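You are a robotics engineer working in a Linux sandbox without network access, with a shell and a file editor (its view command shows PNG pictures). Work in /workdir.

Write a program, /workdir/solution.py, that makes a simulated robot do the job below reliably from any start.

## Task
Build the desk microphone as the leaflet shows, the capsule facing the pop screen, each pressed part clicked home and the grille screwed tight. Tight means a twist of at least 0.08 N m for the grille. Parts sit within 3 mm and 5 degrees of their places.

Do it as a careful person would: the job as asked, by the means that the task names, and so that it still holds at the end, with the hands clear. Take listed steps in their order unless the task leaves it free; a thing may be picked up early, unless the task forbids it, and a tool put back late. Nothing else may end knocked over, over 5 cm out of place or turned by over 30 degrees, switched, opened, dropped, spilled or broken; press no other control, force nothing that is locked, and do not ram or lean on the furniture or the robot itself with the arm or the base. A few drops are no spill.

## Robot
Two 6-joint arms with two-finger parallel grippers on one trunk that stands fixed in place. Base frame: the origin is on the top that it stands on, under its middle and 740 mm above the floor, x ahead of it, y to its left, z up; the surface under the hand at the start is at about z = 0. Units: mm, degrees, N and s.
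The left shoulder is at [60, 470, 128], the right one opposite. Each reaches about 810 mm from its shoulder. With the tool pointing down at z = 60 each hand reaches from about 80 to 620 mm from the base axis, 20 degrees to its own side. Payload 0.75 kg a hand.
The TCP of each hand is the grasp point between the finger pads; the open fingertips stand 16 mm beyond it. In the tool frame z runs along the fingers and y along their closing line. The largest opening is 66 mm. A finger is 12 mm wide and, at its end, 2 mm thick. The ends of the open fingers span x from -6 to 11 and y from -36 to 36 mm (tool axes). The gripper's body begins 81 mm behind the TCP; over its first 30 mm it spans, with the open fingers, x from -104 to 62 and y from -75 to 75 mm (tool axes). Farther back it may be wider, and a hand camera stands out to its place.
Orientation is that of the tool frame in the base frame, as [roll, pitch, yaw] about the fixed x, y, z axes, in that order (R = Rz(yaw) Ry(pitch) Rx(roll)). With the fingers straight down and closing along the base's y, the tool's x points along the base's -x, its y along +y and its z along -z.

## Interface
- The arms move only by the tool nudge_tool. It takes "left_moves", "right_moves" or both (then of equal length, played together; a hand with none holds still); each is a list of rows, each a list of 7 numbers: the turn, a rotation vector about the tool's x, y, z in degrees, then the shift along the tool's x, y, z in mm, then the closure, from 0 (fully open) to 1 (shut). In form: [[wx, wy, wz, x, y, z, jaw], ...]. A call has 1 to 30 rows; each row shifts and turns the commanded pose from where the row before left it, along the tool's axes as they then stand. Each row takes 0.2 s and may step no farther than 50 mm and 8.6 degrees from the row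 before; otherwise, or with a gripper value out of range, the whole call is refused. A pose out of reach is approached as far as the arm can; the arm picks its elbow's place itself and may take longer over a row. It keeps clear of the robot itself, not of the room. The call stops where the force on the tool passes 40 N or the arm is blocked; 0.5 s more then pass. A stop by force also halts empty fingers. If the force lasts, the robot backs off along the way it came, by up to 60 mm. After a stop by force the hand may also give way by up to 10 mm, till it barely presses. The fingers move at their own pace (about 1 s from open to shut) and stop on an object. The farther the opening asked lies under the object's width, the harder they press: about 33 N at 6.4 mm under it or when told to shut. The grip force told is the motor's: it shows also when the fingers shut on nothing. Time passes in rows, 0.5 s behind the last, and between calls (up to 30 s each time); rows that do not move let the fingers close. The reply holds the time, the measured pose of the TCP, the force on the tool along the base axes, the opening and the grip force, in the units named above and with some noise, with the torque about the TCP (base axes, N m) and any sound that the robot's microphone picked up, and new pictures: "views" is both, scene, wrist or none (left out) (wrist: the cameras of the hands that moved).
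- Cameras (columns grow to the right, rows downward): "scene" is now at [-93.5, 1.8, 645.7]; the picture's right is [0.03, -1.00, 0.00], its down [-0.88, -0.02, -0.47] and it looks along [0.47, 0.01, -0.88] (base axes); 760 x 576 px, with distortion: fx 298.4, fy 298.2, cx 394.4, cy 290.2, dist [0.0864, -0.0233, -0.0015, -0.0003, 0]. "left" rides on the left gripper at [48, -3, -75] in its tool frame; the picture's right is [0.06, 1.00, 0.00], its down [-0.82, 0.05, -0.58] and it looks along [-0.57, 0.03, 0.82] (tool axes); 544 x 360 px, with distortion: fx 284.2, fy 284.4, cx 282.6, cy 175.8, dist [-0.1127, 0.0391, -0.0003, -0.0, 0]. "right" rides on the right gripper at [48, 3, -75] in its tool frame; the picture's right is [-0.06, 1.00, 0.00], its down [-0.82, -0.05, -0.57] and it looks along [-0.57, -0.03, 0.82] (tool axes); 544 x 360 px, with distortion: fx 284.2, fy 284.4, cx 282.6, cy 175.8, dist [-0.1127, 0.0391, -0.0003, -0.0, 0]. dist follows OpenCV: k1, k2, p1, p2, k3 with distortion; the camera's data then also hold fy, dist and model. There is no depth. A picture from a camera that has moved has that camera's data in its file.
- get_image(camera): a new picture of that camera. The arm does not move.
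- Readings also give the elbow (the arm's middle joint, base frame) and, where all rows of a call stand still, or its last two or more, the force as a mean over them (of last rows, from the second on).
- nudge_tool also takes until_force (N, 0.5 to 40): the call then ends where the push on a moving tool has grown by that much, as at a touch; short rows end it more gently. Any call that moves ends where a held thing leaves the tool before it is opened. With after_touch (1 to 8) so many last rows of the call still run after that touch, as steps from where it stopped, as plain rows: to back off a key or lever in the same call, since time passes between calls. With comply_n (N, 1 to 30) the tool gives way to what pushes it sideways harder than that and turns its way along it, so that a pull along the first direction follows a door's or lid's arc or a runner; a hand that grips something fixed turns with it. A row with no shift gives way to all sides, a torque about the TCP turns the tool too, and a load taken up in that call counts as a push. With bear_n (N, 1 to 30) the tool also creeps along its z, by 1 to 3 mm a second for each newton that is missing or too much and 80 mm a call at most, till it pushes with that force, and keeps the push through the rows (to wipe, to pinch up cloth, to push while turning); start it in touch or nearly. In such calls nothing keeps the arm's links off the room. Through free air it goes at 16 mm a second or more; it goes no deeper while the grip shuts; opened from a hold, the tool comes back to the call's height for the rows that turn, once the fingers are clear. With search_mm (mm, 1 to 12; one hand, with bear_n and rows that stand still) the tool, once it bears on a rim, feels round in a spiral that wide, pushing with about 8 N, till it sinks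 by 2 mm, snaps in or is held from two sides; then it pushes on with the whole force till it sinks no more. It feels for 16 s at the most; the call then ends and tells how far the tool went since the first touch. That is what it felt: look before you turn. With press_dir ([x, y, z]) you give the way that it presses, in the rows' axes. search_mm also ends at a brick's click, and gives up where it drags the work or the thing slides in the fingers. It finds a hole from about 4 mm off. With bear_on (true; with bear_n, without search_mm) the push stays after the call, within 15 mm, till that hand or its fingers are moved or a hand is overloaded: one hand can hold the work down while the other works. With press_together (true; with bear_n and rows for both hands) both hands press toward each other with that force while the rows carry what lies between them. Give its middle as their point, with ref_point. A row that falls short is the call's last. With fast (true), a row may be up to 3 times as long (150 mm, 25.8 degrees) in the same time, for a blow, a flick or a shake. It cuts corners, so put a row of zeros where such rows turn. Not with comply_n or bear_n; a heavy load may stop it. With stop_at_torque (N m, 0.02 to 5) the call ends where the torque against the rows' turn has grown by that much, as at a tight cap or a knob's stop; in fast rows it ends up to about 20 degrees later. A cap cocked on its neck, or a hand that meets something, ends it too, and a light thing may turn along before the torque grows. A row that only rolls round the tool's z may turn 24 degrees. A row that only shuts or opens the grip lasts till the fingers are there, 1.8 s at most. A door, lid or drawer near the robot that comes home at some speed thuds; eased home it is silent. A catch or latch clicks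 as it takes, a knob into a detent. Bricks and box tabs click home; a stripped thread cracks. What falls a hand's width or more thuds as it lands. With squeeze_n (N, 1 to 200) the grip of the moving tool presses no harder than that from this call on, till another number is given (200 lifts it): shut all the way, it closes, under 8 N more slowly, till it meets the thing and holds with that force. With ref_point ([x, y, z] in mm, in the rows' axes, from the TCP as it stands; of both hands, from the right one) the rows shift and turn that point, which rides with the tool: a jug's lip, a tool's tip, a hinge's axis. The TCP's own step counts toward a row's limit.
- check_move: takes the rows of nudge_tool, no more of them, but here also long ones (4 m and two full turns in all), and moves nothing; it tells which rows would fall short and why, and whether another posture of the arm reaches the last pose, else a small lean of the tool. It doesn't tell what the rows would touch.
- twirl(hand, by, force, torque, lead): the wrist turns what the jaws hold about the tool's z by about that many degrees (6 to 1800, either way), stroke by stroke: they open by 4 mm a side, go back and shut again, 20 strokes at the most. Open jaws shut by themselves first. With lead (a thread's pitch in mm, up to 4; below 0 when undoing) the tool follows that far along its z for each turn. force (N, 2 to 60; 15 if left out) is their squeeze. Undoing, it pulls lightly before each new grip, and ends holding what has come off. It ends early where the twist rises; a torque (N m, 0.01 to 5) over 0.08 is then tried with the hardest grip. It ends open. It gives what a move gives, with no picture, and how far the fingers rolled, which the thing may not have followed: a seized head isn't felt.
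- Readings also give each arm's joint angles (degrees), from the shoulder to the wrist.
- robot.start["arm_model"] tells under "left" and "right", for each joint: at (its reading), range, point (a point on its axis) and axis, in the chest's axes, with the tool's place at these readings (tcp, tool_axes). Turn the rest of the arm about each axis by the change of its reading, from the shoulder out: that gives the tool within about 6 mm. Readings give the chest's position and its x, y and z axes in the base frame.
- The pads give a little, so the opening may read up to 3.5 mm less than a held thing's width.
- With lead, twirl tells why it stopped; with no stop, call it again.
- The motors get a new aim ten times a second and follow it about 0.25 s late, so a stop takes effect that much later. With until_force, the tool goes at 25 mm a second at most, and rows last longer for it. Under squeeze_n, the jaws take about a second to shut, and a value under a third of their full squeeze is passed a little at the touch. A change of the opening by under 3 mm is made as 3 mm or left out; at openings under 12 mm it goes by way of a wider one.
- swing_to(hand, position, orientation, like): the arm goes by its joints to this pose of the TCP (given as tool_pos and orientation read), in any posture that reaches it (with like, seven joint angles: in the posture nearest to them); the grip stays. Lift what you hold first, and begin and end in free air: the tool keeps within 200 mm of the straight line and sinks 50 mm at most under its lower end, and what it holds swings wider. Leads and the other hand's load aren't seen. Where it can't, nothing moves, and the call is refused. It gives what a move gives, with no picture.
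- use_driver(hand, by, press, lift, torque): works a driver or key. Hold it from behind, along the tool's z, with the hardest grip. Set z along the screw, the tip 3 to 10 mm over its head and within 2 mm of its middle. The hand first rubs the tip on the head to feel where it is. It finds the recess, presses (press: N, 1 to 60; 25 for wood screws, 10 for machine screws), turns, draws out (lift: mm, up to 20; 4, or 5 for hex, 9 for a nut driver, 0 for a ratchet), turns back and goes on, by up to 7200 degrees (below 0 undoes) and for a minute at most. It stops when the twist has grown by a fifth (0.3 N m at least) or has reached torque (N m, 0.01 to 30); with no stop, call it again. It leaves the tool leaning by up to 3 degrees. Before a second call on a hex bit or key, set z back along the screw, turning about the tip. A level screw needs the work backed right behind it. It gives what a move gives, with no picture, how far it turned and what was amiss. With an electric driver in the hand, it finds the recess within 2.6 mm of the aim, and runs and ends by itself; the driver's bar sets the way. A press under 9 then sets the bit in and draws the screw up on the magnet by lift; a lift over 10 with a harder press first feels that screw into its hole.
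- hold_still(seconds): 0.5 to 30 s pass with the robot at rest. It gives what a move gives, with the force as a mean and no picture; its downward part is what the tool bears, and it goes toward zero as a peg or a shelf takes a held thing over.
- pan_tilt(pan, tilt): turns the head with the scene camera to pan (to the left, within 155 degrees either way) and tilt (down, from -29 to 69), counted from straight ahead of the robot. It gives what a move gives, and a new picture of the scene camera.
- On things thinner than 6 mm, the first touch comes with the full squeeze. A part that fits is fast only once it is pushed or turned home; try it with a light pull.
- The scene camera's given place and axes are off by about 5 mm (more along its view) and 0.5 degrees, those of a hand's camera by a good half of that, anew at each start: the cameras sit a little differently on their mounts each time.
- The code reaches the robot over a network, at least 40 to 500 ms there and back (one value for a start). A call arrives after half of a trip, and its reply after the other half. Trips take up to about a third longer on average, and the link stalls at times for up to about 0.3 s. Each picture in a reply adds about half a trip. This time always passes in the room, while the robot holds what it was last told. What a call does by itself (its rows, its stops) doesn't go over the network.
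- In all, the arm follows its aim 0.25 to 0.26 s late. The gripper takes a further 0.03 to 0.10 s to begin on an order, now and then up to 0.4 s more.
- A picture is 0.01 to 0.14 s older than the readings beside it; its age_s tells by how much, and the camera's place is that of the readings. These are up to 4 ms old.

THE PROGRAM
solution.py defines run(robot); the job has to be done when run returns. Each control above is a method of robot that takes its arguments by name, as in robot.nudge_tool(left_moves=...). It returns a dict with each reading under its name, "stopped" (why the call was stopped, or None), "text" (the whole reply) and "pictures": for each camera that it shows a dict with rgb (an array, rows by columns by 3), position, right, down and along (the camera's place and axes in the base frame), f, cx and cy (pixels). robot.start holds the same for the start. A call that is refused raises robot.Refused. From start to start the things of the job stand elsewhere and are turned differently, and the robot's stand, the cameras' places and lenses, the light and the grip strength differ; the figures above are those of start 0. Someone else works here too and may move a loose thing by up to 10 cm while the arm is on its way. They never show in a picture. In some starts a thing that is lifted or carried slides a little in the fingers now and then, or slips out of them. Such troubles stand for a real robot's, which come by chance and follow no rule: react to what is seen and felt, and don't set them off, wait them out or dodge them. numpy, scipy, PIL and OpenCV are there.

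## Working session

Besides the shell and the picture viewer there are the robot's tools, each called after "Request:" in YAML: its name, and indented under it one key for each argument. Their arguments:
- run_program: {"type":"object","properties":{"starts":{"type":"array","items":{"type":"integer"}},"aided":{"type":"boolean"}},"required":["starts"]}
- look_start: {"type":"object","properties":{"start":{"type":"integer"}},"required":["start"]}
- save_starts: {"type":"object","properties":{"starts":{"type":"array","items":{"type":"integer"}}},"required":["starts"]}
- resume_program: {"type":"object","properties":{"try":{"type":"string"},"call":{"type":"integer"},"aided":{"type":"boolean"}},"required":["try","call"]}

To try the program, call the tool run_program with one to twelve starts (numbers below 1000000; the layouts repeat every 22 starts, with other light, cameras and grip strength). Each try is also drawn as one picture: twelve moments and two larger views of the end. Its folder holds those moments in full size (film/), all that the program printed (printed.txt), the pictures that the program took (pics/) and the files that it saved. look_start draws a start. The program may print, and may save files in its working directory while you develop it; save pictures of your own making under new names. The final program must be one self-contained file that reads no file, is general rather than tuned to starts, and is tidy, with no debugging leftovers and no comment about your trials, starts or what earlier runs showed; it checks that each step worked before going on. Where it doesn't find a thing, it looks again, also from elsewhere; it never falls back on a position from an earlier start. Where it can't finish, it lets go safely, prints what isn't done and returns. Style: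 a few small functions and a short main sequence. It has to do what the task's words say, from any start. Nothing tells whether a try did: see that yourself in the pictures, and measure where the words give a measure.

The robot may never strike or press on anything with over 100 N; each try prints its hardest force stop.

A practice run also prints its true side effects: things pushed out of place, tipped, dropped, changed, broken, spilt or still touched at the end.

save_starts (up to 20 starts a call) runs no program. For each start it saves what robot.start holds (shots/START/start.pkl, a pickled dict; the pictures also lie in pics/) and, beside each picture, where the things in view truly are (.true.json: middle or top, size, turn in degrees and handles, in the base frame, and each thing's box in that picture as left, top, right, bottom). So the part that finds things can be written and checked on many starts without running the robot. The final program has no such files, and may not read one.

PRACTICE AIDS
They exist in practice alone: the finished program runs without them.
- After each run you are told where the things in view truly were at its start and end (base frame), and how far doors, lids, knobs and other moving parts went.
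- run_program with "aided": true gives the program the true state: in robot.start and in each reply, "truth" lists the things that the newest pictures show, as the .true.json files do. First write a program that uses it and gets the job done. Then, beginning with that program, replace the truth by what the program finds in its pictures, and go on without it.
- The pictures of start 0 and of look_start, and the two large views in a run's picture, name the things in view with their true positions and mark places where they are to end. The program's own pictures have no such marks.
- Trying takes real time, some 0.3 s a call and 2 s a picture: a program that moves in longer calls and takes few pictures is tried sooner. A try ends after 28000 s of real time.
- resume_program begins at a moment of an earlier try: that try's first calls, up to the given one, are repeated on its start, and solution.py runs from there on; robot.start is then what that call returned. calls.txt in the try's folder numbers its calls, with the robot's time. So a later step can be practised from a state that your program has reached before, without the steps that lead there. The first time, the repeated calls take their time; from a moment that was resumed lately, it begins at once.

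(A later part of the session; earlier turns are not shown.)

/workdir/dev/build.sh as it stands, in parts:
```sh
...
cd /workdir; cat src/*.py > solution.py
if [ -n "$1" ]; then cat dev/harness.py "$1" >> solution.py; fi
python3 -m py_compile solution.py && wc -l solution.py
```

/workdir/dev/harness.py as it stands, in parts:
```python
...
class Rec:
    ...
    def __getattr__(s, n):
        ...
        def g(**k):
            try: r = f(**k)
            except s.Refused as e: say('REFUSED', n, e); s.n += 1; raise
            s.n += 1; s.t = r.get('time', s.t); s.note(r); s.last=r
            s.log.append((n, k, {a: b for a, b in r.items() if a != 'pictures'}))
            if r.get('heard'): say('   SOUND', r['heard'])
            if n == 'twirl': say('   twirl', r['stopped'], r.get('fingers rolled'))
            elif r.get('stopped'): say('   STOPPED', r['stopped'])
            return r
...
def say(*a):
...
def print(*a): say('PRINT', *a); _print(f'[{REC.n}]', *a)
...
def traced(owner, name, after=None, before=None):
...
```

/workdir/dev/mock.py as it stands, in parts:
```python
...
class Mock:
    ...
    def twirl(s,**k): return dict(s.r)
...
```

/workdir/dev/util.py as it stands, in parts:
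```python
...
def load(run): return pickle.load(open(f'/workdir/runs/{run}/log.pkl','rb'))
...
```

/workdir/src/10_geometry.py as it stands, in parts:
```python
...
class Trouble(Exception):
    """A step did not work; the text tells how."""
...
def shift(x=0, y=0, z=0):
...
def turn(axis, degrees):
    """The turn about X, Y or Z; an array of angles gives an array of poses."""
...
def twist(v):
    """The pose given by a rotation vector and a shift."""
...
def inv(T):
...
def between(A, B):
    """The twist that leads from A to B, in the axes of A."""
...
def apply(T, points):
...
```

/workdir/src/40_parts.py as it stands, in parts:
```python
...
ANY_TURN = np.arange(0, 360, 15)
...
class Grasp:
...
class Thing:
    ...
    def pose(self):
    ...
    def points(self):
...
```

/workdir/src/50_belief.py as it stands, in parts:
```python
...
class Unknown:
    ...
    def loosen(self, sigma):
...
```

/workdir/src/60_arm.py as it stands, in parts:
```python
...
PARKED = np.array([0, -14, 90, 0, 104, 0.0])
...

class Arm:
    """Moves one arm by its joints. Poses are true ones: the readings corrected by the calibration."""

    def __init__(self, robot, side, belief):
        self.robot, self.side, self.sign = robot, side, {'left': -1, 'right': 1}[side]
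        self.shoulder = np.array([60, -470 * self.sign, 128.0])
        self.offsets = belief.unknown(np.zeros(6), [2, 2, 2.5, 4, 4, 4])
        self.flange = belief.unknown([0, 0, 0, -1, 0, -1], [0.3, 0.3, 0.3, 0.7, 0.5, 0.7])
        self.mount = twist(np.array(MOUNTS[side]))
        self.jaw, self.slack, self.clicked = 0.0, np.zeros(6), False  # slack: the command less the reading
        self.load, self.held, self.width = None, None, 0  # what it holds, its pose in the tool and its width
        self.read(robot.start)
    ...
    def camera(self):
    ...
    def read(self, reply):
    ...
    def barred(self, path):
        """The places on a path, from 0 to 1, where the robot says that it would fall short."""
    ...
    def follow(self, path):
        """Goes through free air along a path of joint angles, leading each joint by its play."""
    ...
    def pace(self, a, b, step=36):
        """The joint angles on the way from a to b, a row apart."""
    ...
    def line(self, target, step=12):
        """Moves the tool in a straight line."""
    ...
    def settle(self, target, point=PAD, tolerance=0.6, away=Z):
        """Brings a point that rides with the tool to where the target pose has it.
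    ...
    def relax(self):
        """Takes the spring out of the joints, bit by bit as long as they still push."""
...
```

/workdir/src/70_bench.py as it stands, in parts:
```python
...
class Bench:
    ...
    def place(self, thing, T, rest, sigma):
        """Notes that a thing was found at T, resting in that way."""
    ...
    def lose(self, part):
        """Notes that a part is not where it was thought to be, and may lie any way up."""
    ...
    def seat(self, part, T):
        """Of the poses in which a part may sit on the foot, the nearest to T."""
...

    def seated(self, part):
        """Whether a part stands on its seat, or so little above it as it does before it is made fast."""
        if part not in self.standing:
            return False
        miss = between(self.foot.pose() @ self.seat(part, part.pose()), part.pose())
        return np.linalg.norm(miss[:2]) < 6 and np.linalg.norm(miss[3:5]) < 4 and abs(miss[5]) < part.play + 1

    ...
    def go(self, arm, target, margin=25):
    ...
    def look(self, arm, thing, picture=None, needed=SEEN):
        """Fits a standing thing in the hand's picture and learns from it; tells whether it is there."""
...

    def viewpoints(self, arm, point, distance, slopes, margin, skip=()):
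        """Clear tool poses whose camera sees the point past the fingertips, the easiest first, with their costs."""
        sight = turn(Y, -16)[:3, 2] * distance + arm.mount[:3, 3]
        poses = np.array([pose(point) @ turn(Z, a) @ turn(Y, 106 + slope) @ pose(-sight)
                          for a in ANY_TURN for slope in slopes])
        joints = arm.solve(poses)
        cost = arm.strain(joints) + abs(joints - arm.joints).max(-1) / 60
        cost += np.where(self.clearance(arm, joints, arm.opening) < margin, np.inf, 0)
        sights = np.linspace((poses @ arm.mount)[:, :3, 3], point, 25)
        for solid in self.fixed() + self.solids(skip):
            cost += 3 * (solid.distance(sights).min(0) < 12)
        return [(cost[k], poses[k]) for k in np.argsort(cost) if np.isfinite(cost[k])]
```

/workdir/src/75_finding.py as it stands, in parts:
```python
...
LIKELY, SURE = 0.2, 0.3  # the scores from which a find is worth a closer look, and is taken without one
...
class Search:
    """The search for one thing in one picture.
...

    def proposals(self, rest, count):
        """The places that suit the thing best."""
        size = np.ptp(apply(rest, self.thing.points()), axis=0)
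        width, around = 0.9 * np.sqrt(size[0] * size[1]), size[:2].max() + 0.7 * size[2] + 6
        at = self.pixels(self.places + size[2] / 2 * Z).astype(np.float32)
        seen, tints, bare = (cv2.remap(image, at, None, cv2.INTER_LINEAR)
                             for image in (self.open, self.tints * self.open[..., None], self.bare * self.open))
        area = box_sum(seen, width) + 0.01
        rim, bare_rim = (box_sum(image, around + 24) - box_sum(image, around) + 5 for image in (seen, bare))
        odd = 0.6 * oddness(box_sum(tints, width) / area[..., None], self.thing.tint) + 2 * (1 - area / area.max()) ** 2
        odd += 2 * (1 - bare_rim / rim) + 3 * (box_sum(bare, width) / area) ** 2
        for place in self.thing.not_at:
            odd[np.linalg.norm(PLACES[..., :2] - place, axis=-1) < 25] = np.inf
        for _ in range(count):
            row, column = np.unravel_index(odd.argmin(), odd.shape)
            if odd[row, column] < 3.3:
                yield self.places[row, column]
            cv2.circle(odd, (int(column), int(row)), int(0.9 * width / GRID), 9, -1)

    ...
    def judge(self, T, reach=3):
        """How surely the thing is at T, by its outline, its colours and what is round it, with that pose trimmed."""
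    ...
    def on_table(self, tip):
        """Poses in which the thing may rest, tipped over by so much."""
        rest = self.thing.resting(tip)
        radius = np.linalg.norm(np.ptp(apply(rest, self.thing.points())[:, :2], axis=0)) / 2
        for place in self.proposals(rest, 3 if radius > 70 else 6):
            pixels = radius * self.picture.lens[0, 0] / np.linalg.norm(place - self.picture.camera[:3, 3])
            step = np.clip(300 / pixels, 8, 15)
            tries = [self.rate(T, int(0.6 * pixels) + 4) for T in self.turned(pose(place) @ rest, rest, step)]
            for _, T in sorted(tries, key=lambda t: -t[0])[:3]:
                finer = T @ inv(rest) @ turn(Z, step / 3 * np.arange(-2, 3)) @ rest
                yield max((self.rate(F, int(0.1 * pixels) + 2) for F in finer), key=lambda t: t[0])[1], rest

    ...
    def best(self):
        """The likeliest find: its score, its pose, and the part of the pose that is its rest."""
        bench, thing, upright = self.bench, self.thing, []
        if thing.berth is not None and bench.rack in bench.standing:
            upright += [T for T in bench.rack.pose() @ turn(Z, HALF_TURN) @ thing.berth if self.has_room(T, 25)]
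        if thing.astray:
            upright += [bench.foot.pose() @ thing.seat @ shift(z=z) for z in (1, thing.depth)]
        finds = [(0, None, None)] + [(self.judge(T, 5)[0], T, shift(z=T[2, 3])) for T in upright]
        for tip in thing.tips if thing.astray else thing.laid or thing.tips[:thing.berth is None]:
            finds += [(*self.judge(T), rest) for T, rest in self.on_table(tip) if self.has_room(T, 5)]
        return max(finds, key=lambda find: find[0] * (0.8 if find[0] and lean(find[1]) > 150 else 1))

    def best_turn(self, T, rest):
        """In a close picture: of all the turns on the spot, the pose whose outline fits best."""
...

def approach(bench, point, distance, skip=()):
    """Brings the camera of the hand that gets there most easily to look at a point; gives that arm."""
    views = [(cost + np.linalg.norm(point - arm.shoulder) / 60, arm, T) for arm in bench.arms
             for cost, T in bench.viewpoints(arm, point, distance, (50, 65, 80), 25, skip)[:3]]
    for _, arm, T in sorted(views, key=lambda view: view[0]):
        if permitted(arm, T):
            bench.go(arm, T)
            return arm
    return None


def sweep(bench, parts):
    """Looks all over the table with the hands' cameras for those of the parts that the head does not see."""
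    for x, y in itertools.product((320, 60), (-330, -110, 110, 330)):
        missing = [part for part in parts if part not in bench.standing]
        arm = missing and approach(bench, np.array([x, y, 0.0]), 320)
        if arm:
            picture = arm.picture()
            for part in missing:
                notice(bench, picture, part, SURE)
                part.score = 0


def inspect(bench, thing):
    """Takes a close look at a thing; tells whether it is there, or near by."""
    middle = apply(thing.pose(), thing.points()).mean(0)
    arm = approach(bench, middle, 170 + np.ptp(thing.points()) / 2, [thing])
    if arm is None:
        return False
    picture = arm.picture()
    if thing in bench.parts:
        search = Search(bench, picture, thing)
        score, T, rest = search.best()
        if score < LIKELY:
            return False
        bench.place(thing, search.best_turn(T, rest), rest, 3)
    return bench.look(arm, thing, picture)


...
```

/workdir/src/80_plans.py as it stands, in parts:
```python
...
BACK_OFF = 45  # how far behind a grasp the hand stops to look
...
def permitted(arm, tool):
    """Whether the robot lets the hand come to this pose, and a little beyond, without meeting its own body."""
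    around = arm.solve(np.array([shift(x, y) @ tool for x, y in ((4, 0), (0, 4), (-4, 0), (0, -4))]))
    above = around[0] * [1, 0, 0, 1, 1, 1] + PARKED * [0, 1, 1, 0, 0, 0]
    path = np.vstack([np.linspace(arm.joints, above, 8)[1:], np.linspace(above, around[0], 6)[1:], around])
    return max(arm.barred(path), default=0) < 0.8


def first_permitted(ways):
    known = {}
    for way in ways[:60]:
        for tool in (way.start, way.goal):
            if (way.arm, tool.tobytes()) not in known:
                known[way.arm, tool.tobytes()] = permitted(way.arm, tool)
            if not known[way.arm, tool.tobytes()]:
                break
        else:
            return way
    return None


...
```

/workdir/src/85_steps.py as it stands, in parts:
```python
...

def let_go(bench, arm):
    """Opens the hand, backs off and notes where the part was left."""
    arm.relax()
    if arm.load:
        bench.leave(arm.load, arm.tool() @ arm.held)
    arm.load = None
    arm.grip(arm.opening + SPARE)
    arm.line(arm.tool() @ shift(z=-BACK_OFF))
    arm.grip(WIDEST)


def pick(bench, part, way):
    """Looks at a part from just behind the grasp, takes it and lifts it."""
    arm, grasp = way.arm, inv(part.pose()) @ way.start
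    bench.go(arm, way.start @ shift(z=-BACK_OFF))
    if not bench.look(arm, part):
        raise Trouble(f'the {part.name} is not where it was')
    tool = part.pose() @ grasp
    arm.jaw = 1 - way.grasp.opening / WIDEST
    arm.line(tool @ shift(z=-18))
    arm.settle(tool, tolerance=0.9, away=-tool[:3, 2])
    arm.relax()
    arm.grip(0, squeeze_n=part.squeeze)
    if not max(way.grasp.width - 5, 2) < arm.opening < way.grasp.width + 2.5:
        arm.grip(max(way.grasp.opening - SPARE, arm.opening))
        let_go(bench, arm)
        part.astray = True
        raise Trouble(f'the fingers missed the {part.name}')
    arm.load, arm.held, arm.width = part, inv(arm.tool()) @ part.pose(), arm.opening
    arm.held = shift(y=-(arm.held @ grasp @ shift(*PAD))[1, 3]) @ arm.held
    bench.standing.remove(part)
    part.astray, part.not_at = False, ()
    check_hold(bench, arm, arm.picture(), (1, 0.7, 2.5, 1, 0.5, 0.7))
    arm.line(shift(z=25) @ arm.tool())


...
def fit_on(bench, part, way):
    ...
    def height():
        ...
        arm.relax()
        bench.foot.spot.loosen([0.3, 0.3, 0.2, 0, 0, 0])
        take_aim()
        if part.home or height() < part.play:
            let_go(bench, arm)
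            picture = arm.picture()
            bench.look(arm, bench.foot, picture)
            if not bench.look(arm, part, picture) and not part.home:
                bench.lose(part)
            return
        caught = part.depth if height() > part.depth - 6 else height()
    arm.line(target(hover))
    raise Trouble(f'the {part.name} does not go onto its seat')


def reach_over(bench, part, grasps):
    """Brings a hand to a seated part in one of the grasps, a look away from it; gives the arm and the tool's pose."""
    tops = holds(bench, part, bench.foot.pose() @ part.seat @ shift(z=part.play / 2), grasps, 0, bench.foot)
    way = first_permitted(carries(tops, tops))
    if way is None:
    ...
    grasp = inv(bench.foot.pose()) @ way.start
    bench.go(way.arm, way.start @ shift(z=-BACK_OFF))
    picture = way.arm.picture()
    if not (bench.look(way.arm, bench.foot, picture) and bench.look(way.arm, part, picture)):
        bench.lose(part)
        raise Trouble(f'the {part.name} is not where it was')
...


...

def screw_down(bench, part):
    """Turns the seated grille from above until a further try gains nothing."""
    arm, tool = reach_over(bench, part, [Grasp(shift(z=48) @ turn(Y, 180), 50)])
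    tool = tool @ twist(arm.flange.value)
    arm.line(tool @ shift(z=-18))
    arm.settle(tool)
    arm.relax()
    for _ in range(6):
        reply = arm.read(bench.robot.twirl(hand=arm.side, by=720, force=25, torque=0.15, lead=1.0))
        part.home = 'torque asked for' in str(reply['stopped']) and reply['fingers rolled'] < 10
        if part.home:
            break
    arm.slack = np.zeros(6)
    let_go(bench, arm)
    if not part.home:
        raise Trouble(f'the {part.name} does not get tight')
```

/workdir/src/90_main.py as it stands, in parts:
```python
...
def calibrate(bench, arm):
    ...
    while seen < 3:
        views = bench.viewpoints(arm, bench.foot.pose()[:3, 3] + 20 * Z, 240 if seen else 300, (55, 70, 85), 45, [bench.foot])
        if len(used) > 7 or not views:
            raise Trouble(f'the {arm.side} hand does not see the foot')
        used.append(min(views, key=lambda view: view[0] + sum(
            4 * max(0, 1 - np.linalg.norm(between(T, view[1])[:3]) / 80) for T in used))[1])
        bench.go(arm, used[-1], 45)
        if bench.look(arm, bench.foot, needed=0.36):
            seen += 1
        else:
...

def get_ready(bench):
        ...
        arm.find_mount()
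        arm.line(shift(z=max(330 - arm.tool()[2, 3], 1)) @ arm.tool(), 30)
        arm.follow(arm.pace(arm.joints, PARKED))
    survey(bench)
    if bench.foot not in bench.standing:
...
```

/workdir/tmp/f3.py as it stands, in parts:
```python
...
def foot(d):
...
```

```bash
cd /workdir; python3 - <<'EOF'
import re
def sub(f,a,b):
    s=open(f).read(); assert s.count(a)==1,(f,a,s.count(a)); open(f,'w').write(s.replace(a,b))
sub('src/90_main.py','''        arm.line(shift(z=max(330 - arm.tool()[2, 3], 1)) @ arm.tool(), 30)
        arm.follow(arm.pace(arm.joints, PARKED))
''','''        arm.follow([arm.joints - [0, 12, 0, 0, 0, 0], drawn_in(arm.joints), PARKED])
''')
sub('src/90_main.py','''        views = bench.viewpoints(arm, bench.foot.pose()[:3, 3] + 20 * Z, 240 if seen else 300, (55, 70, 85), 45, [bench.foot])
        if len(used) > 7 or not views:
            raise Trouble(f'the {arm.side} hand does not see the foot')
        used.append(min(views, key=lambda view: view[0] + sum(
            4 * max(0, 1 - np.linalg.norm(between(T, view[1])[:3]) / 80) for T in used))[1])
        bench.go(arm, used[-1], 45)
        if bench.look(arm, bench.foot, needed=0.36):
''','''        middle, distance = bench.foot.pose()[:3, 3] + 20 * Z, 240 if seen else 300
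        if len(used) > 7 or not approach(bench, [arm], middle, distance, [bench.foot], used, 45):
            raise Trouble(f'the {arm.side} hand does not see the foot')
        if bench.look(arm, bench.foot, needed=0.36):
''')
sub('src/60_arm.py','''

class Arm:
''','''

def drawn_in(joints):
    """The posture that faces the same way with the hand drawn in as when parked."""
    return PARKED + joints * [1, 0, 0, 0, 0, 1]


class Arm:
''')
sub('src/70_bench.py','''    def viewpoints(self, arm, point, distance, slopes, margin, skip=()):
        """Clear tool poses whose camera sees the point past the fingertips, the easiest first, with their costs."""
''','''    def viewpoints(self, arm, point, distance, margin, skip, used):
        """Clear tool poses whose camera sees the point past the fingertips, with their costs: easy and new ones first."""
''')
sub('src/70_bench.py','''for a in ANY_TURN for slope in slopes])''','''for a in ANY_TURN for slope in (53, 68, 83)])''')
sub('src/70_bench.py','''        sights = np.linspace(''','''        for T in used:
            cost += 4 * np.maximum(1 - np.degrees(Rotation.from_matrix((inv(T) @ poses)[:, :3, :3]).magnitude()) / 80, 0)
        sights = np.linspace(''')
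sub('src/75_finding.py','''def approach(bench, point, distance, skip=()):
    """Brings the camera of the hand that gets there most easily to look at a point; gives that arm."""
    views = [(cost + np.linalg.norm(point - arm.shoulder) / 60, arm, T) for arm in bench.arms
             for cost, T in bench.viewpoints(arm, point, distance, (50, 65, 80), 25, skip)[:3]]
    for _, arm, T in sorted(views, key=lambda view: view[0]):
        if permitted(arm, T):
            bench.go(arm, T)
            return arm
    return None
''','''def approach(bench, arms, point, distance, skip, used, margin=25):
    """Brings the camera of the handiest arm to look at a point, from a side not yet used; gives that arm."""
    views = [(cost + np.linalg.norm(point - arm.shoulder) / 60, arm, T) for arm in arms
             for cost, T in bench.viewpoints(arm, point, distance, margin, skip, used)[:12]]
    for _, arm, T in sorted(views, key=lambda view: view[0]):
        if permitted(arm, T):
            used.append(T)
            bench.go(arm, T, margin)
            return arm
    return None
''')
sub('src/75_finding.py','''approach(bench, np.array([x, y, 0.0]), 320)''','''approach(bench, bench.arms, np.array([x, y, 0.0]), 320, (), [])''')
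sub('src/75_finding.py','''    """Takes a close look at a thing; tells whether it is there, or near by."""
    middle = apply(thing.pose(), thing.points()).mean(0)
    arm = approach(bench, middle, 170 + np.ptp(thing.points()) / 2, [thing])
    if arm is None:
        return False
    picture = arm.picture()
    if thing in bench.parts:
        search = Search(bench, picture, thing)
        score, T, rest = search.best()
        if score < LIKELY:
            return False
        bench.place(thing, search.best_turn(T, rest), rest, 3)
    return bench.look(arm, thing, picture)
''','''    """Takes a close look at a thing, if need be from two sides; tells whether it is there, or near by."""
    middle, used = apply(thing.pose(), thing.points()).mean(0), []
    for _ in range(2):
        arm = approach(bench, bench.arms, middle, 170 + np.ptp(thing.points()) / 2, [thing], used)
        if arm is None:
            break
        picture = arm.picture()
        if thing in bench.parts:
            search = Search(bench, picture, thing)
            score, T, rest = search.best()
            if score < LIKELY:
                continue
            bench.place(thing, search.best_turn(T, rest), rest, 3)
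        if bench.look(arm, thing, picture):
            return True
    return False
''')
sub('src/75_finding.py','''        bench.lose(part)
        raise Trouble(f'the {part.name} is nowhere''','''        bench.lose(part)
        part.not_at = ()
        raise Trouble(f'the {part.name} is nowhere''')
sub('src/75_finding.py','''[(self.judge(T, 5)[0], T, shift(z=T[2, 3])) for T in upright]''','''[(*self.judge(T, self.span(T, 15)), shift(z=T[2, 3])) for T in upright]''')
sub('src/75_finding.py','''            pixels = radius * self.picture.lens[0, 0] / np.linalg.norm(place - self.picture.camera[:3, 3])
''','''            pixels = self.span(pose(place), radius)
''')
sub('src/75_finding.py','''    def proposals(self''','''    def span(self, T, mm):
        """How many pixels so many mm are at T."""
        return int(mm * self.picture.lens[0, 0] / np.linalg.norm((self.view @ T)[:3, 3])) + 1

    def proposals(self''')
sub('src/80_plans.py','''    above = around[0] * [1, 0, 0, 1, 1, 1] + PARKED * [0, 1, 1, 0, 0, 0]
    path = np.vstack([np.linspace(arm.joints, above, 8)[1:], np.linspace(above, around[0], 6)[1:], around])
    return max(arm.barred(path), default=0) < 0.8
''','''    stops = arm.joints, drawn_in(arm.joints), drawn_in(around[0]), around[0]
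    path = np.vstack([*(np.linspace(a, b, 8)[1:] for a, b in zip(stops, stops[1:])), around])
    return max(arm.barred(path), default=0) < 0.85
''')
sub('src/80_plans.py','''    for way in ways[:60]:
''','''    for way in itertools.takewhile(lambda _: len(known) < 120, ways):
''')
sub('src/85_steps.py','''            let_go(bench, arm)
            picture = arm.picture()
            bench.look(arm, bench.foot, picture)
            if not bench.look(arm, part, picture) and not part.home:
                bench.lose(part)
            return
''','''            let_go(bench, arm)
            if not review(bench, arm, part) and not part.home:
                bench.lose(part)
            return
''')
sub('src/85_steps.py','''    picture = way.arm.picture()
    if not (bench.look(way.arm, bench.foot, picture) and bench.look(way.arm, part, picture)):
''','''    if not review(bench, way.arm, part):
''')
sub('src/85_steps.py','''def pick(bench''','''def review(bench, arm, part):
    """Looks at the foot and at a part on it; tells whether both are there."""
    picture = arm.picture()
    return bench.look(arm, bench.foot, picture) and bench.look(arm, part, picture)


def pick(bench''')
s=open('src/85_steps.py').read()
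i=s.index('def screw_down')
s=s[:i]+'''def screw_down(bench, part):
    """Turns the seated grille from above until a further try gains nothing; if it jams early, turns it back."""
    arm, tool = reach_over(bench, part, [Grasp(shift(z=48) @ turn(Y, 180), 50)])
    tool = tool @ twist(arm.flange.value)
    arm.line(tool @ shift(z=-18))
    arm.settle(tool)
    arm.relax()
    rolled, tight = 0, False
    while not tight and rolled < 4000:
        reply = arm.read(bench.robot.twirl(hand=arm.side, by=720, force=25, torque=0.15, lead=1.0))
        tight = 'torque asked for' in str(reply['stopped']) and reply['fingers rolled'] < 10
        rolled += max(reply['fingers rolled'], 100 * (reply['fingers rolled'] < 10 and not tight))
    arm.slack = np.zeros(6)
    let_go(bench, arm)
    bench.foot.spot.loosen([5, 5, 5, 0, 0, 0])
    part.home = tight
    if not tight:
        raise Trouble(f'the {part.name} does not get tight')


'''
open('src/85_steps.py','w').write(s)
EOF
python3 - <<'EOF'
import pickle
for r in ('022_start0','022_start10','016_start19'):
    L=pickle.load(open(f'/workdir/runs/{r}/calls.pkl','rb'))
    for i,(n,k,x) in enumerate(L):
        if n=='twirl':
            s=k['hand']; print(r,i,L[i-1][2][s+'_tool_pos'],x[s+'_tool_pos'],x[s+'_opening'],x['fingers rolled'],x['stopped'],x[s+'_moment'], [l for l in x['text'].split('\n') if not l.startswith(('left','right','chest','head','time','truth'))])
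EOF
```

```text
022_start0 530 [188.4, 52.8, 206.0] [184.7, 52.5, 181.7] 66.0 720.0 None [-0.04, -0.02, 0.02] ['fingers rolled: 720.0', 'strokes: 6']
022_start0 531 [184.7, 52.5, 181.7] [185.3, 54.6, 178.4] 65.7 371.0 the twist at the wrist rose to the torque asked for [-0.06, -0.02, -0.04] ['fingers rolled: 371.0', 'strokes: 5', 'stopped: the twist at the wrist rose to the torque asked for']
022_start0 532 [185.3, 54.6, 178.4] [185.5, 53.8, 178.7] 66.0 13.0 the twist at the wrist rose to the torque asked for [-0.05, 0.01, 0.0] ['fingers rolled: 13.0', 'strokes: 2', 'stopped: the twist at the wrist rose to the torque asked for']
022_start0 533 [185.5, 53.8, 178.7] [184.4, 54.5, 179.4] 65.7 0.0 the twist at the wrist rose to the torque asked for [0.12, 0.04, -0.03] ['fingers rolled: 0.0', 'strokes: 2', 'stopped: the twist at the wrist rose to the torque asked for']
022_start10 660 [204.8, 73.3, 202.0] [204.0, 73.2, 185.0] 66.0 720.0 None [0.09, -0.01, 0.01] ['fingers rolled: 720.0', 'strokes: 6']
022_start10 661 [204.0, 73.2, 185.0] [204.2, 74.9, 175.6] 66.0 356.0 the twist at the wrist rose to the torque asked for [0.1, 0.05, -0.03] ['fingers rolled: 356.0', 'strokes: 5', 'stopped: the twist at the wrist rose to the torque asked for']
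022_start10 662 [204.2, 74.9, 175.6] [204.7, 75.1, 176.9] 66.0 0.0 the twist at the wrist rose to the torque asked for [0.09, 0.0, 0.05] ['fingers rolled: 0.0', 'strokes: 2', 'stopped: the twist at the wrist rose to the torque asked for']
016_start19 519 [285.2, -34.4, 205.8] [286.6, -33.7, 183.9] 66.0 154.0 None [-0.03, -0.01, -0.01] ['fingers rolled: 154.0', 'strokes: 5']
016_start19 520 [286.6, -33.7, 183.9] [286.6, -34.0, 159.9] 65.7 0.0 the twist at the wrist rose to the torque asked for [-0.04, 0.0, -0.01] ['fingers rolled: 0.0', 'strokes: 2', 'stopped: the twist at the wrist rose to the torque asked for']
016_start19 521 [286.6, -34.0, 159.9] [286.5, -34.2, 158.2] 65.4 0.0 the twist at the wrist rose to the torque asked for [-0.06, 0.05, -0.02] ['fingers rolled: 0.0', 'strokes: 2', 'stopped: the twist at the wrist rose to the torque asked for']
```

```bash
cd /workdir; python3 - <<'EOF'
s=open('src/85_steps.py').read()
i=s.index('def screw_down')
s=s[:i]+'''def screw_down(bench, part):
    """Turns the seated grille from above until a further try gains nothing, and sees that it went down."""
    arm, tool = reach_over(bench, part, [Grasp(shift(z=48) @ turn(Y, 180), 50)])
    tool = tool @ twist(arm.flange.value)
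    arm.line(tool @ shift(z=-18))
    for _ in range(7):
        arm.settle(tool, tolerance=1)
        arm.relax()
        reply = arm.read(bench.robot.twirl(hand=arm.side, by=600, force=25, torque=0.15, lead=1.0))
        tight = 'torque asked for' in str(reply['stopped']) and reply['fingers rolled'] < 10
        arm.slack = np.zeros(6)
        arm.line(tool @ shift(z=-BACK_OFF * tight))
        if tight:
            break
    bench.foot.spot.loosen([4, 4, 5, 0, 0, 0])
    part.spot.loosen([2, 2, 0, 3, 1, 1])
    part.home = tight and review(bench, arm, part) and bench.height(part) < 2
    if not part.home:
        raise Trouble(f'the {part.name} does not get tight')


'''
open('src/85_steps.py','w').write(s)
def sub(f,a,b):
    s=open(f).read(); assert s.count(a)==1,(f,a,s.count(a)); open(f,'w').write(s.replace(a,b))
sub('src/70_bench.py','''    def seated(self''','''    def height(self, part):
        """How far a standing part is above its seat."""
        return (part.pose() - self.foot.pose() @ part.seat)[2, 3]

    def seated(self''')
sub('dev/harness.py',"say('   twirl', r['stopped'], r.get('fingers rolled'))","say('   twirl', r[k['hand'] + '_tool_pos'], r['stopped'], r.get('fingers rolled'))")
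EOF
cat >> dev/harness.py <<'EOF'
traced(Bench, 'height', lambda r, b, p: say('   height', p.name, round(r, 1)))
EOF
dev/build.sh dev/t5.py; timeout 100 python3 dev/mock.py 28 | tail
```

```text
1761 solution.py
```

```bash
cd /workdir; grep -v "search" tmp/mock/dev.txt | cut -c1-200 | head -40; wc -l tmp/mock/dev.txt
```

```text
[3 7]    head 0 69
[4 7]    head 0 45
[5 7]    head 50 65
[6 7]    head -50 65
[7 7]    head 150 65
[7 7]   survey foot:0.44/3 leaflet:NONE rack:0.41/2 screen:0.32/2 sleeve:0.32/6 deck:0.31/4 band:0.48/5 board:0.45/3 damper:0.46/6 capsule:0.51/3 knob:0.52/3 grille:0.26/2 cup:0.33/7 tube:0.30/6
[11 12]   fit0 look foot q=0.16 d [ 14.16   3.28   1.04 -27.05  93.02  73.19] prior [ 4.9  4.4  6.  32.2 33.9 25. ] 0.8s
[14 17]    head 0 69
[15 17]    head 0 45
[16 17]    head 50 65
[17 17]    head -50 65
[18 17]    head 150 65
[18 17]   survey foot:0.43/3 leaflet:NONE rack:0.41/2 screen:0.31/2 sleeve:0.32/6 deck:0.30/4 band:0.49/5 board:0.44/3 damper:0.46/6 capsule:0.51/3 knob:0.53/3 grille:0.26/2 cup:0.33/7 tube:0.30/6
[22 21]   fit1 look foot q=0.17 d [-11.74  -5.08   0.63  45.55 -84.08 -18.88] prior [ 5.1  4.   6.  33.3 35.8 18.1] 0.7s
[25 25]    head 0 69
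[26 25]    head 0 45
[27 25]    head 50 65
[28 25]    head -50 65
[29 25]    head 150 65
[29 25]   survey foot:0.43/3 leaflet:NONE rack:0.41/2 screen:0.31/2 sleeve:0.32/6 deck:0.30/4 band:0.49/5 board:0.44/3 damper:0.46/6 capsule:0.51/3 knob:0.53/3 grille:0.26/2 cup:0.33/7 tube:0.30/6
[33 33]   fit2 look foot q=0.17 d [  2.82  -9.36 -14.41  95.19  -2.99  42.18] prior [ 5.1  4.   6.  33.2 35.9 18.6] 0.7s
[36 39]    head 0 69
[37 39]    head 0 45
[38 39]    head 50 65
124 tmp/mock/dev.txt
```

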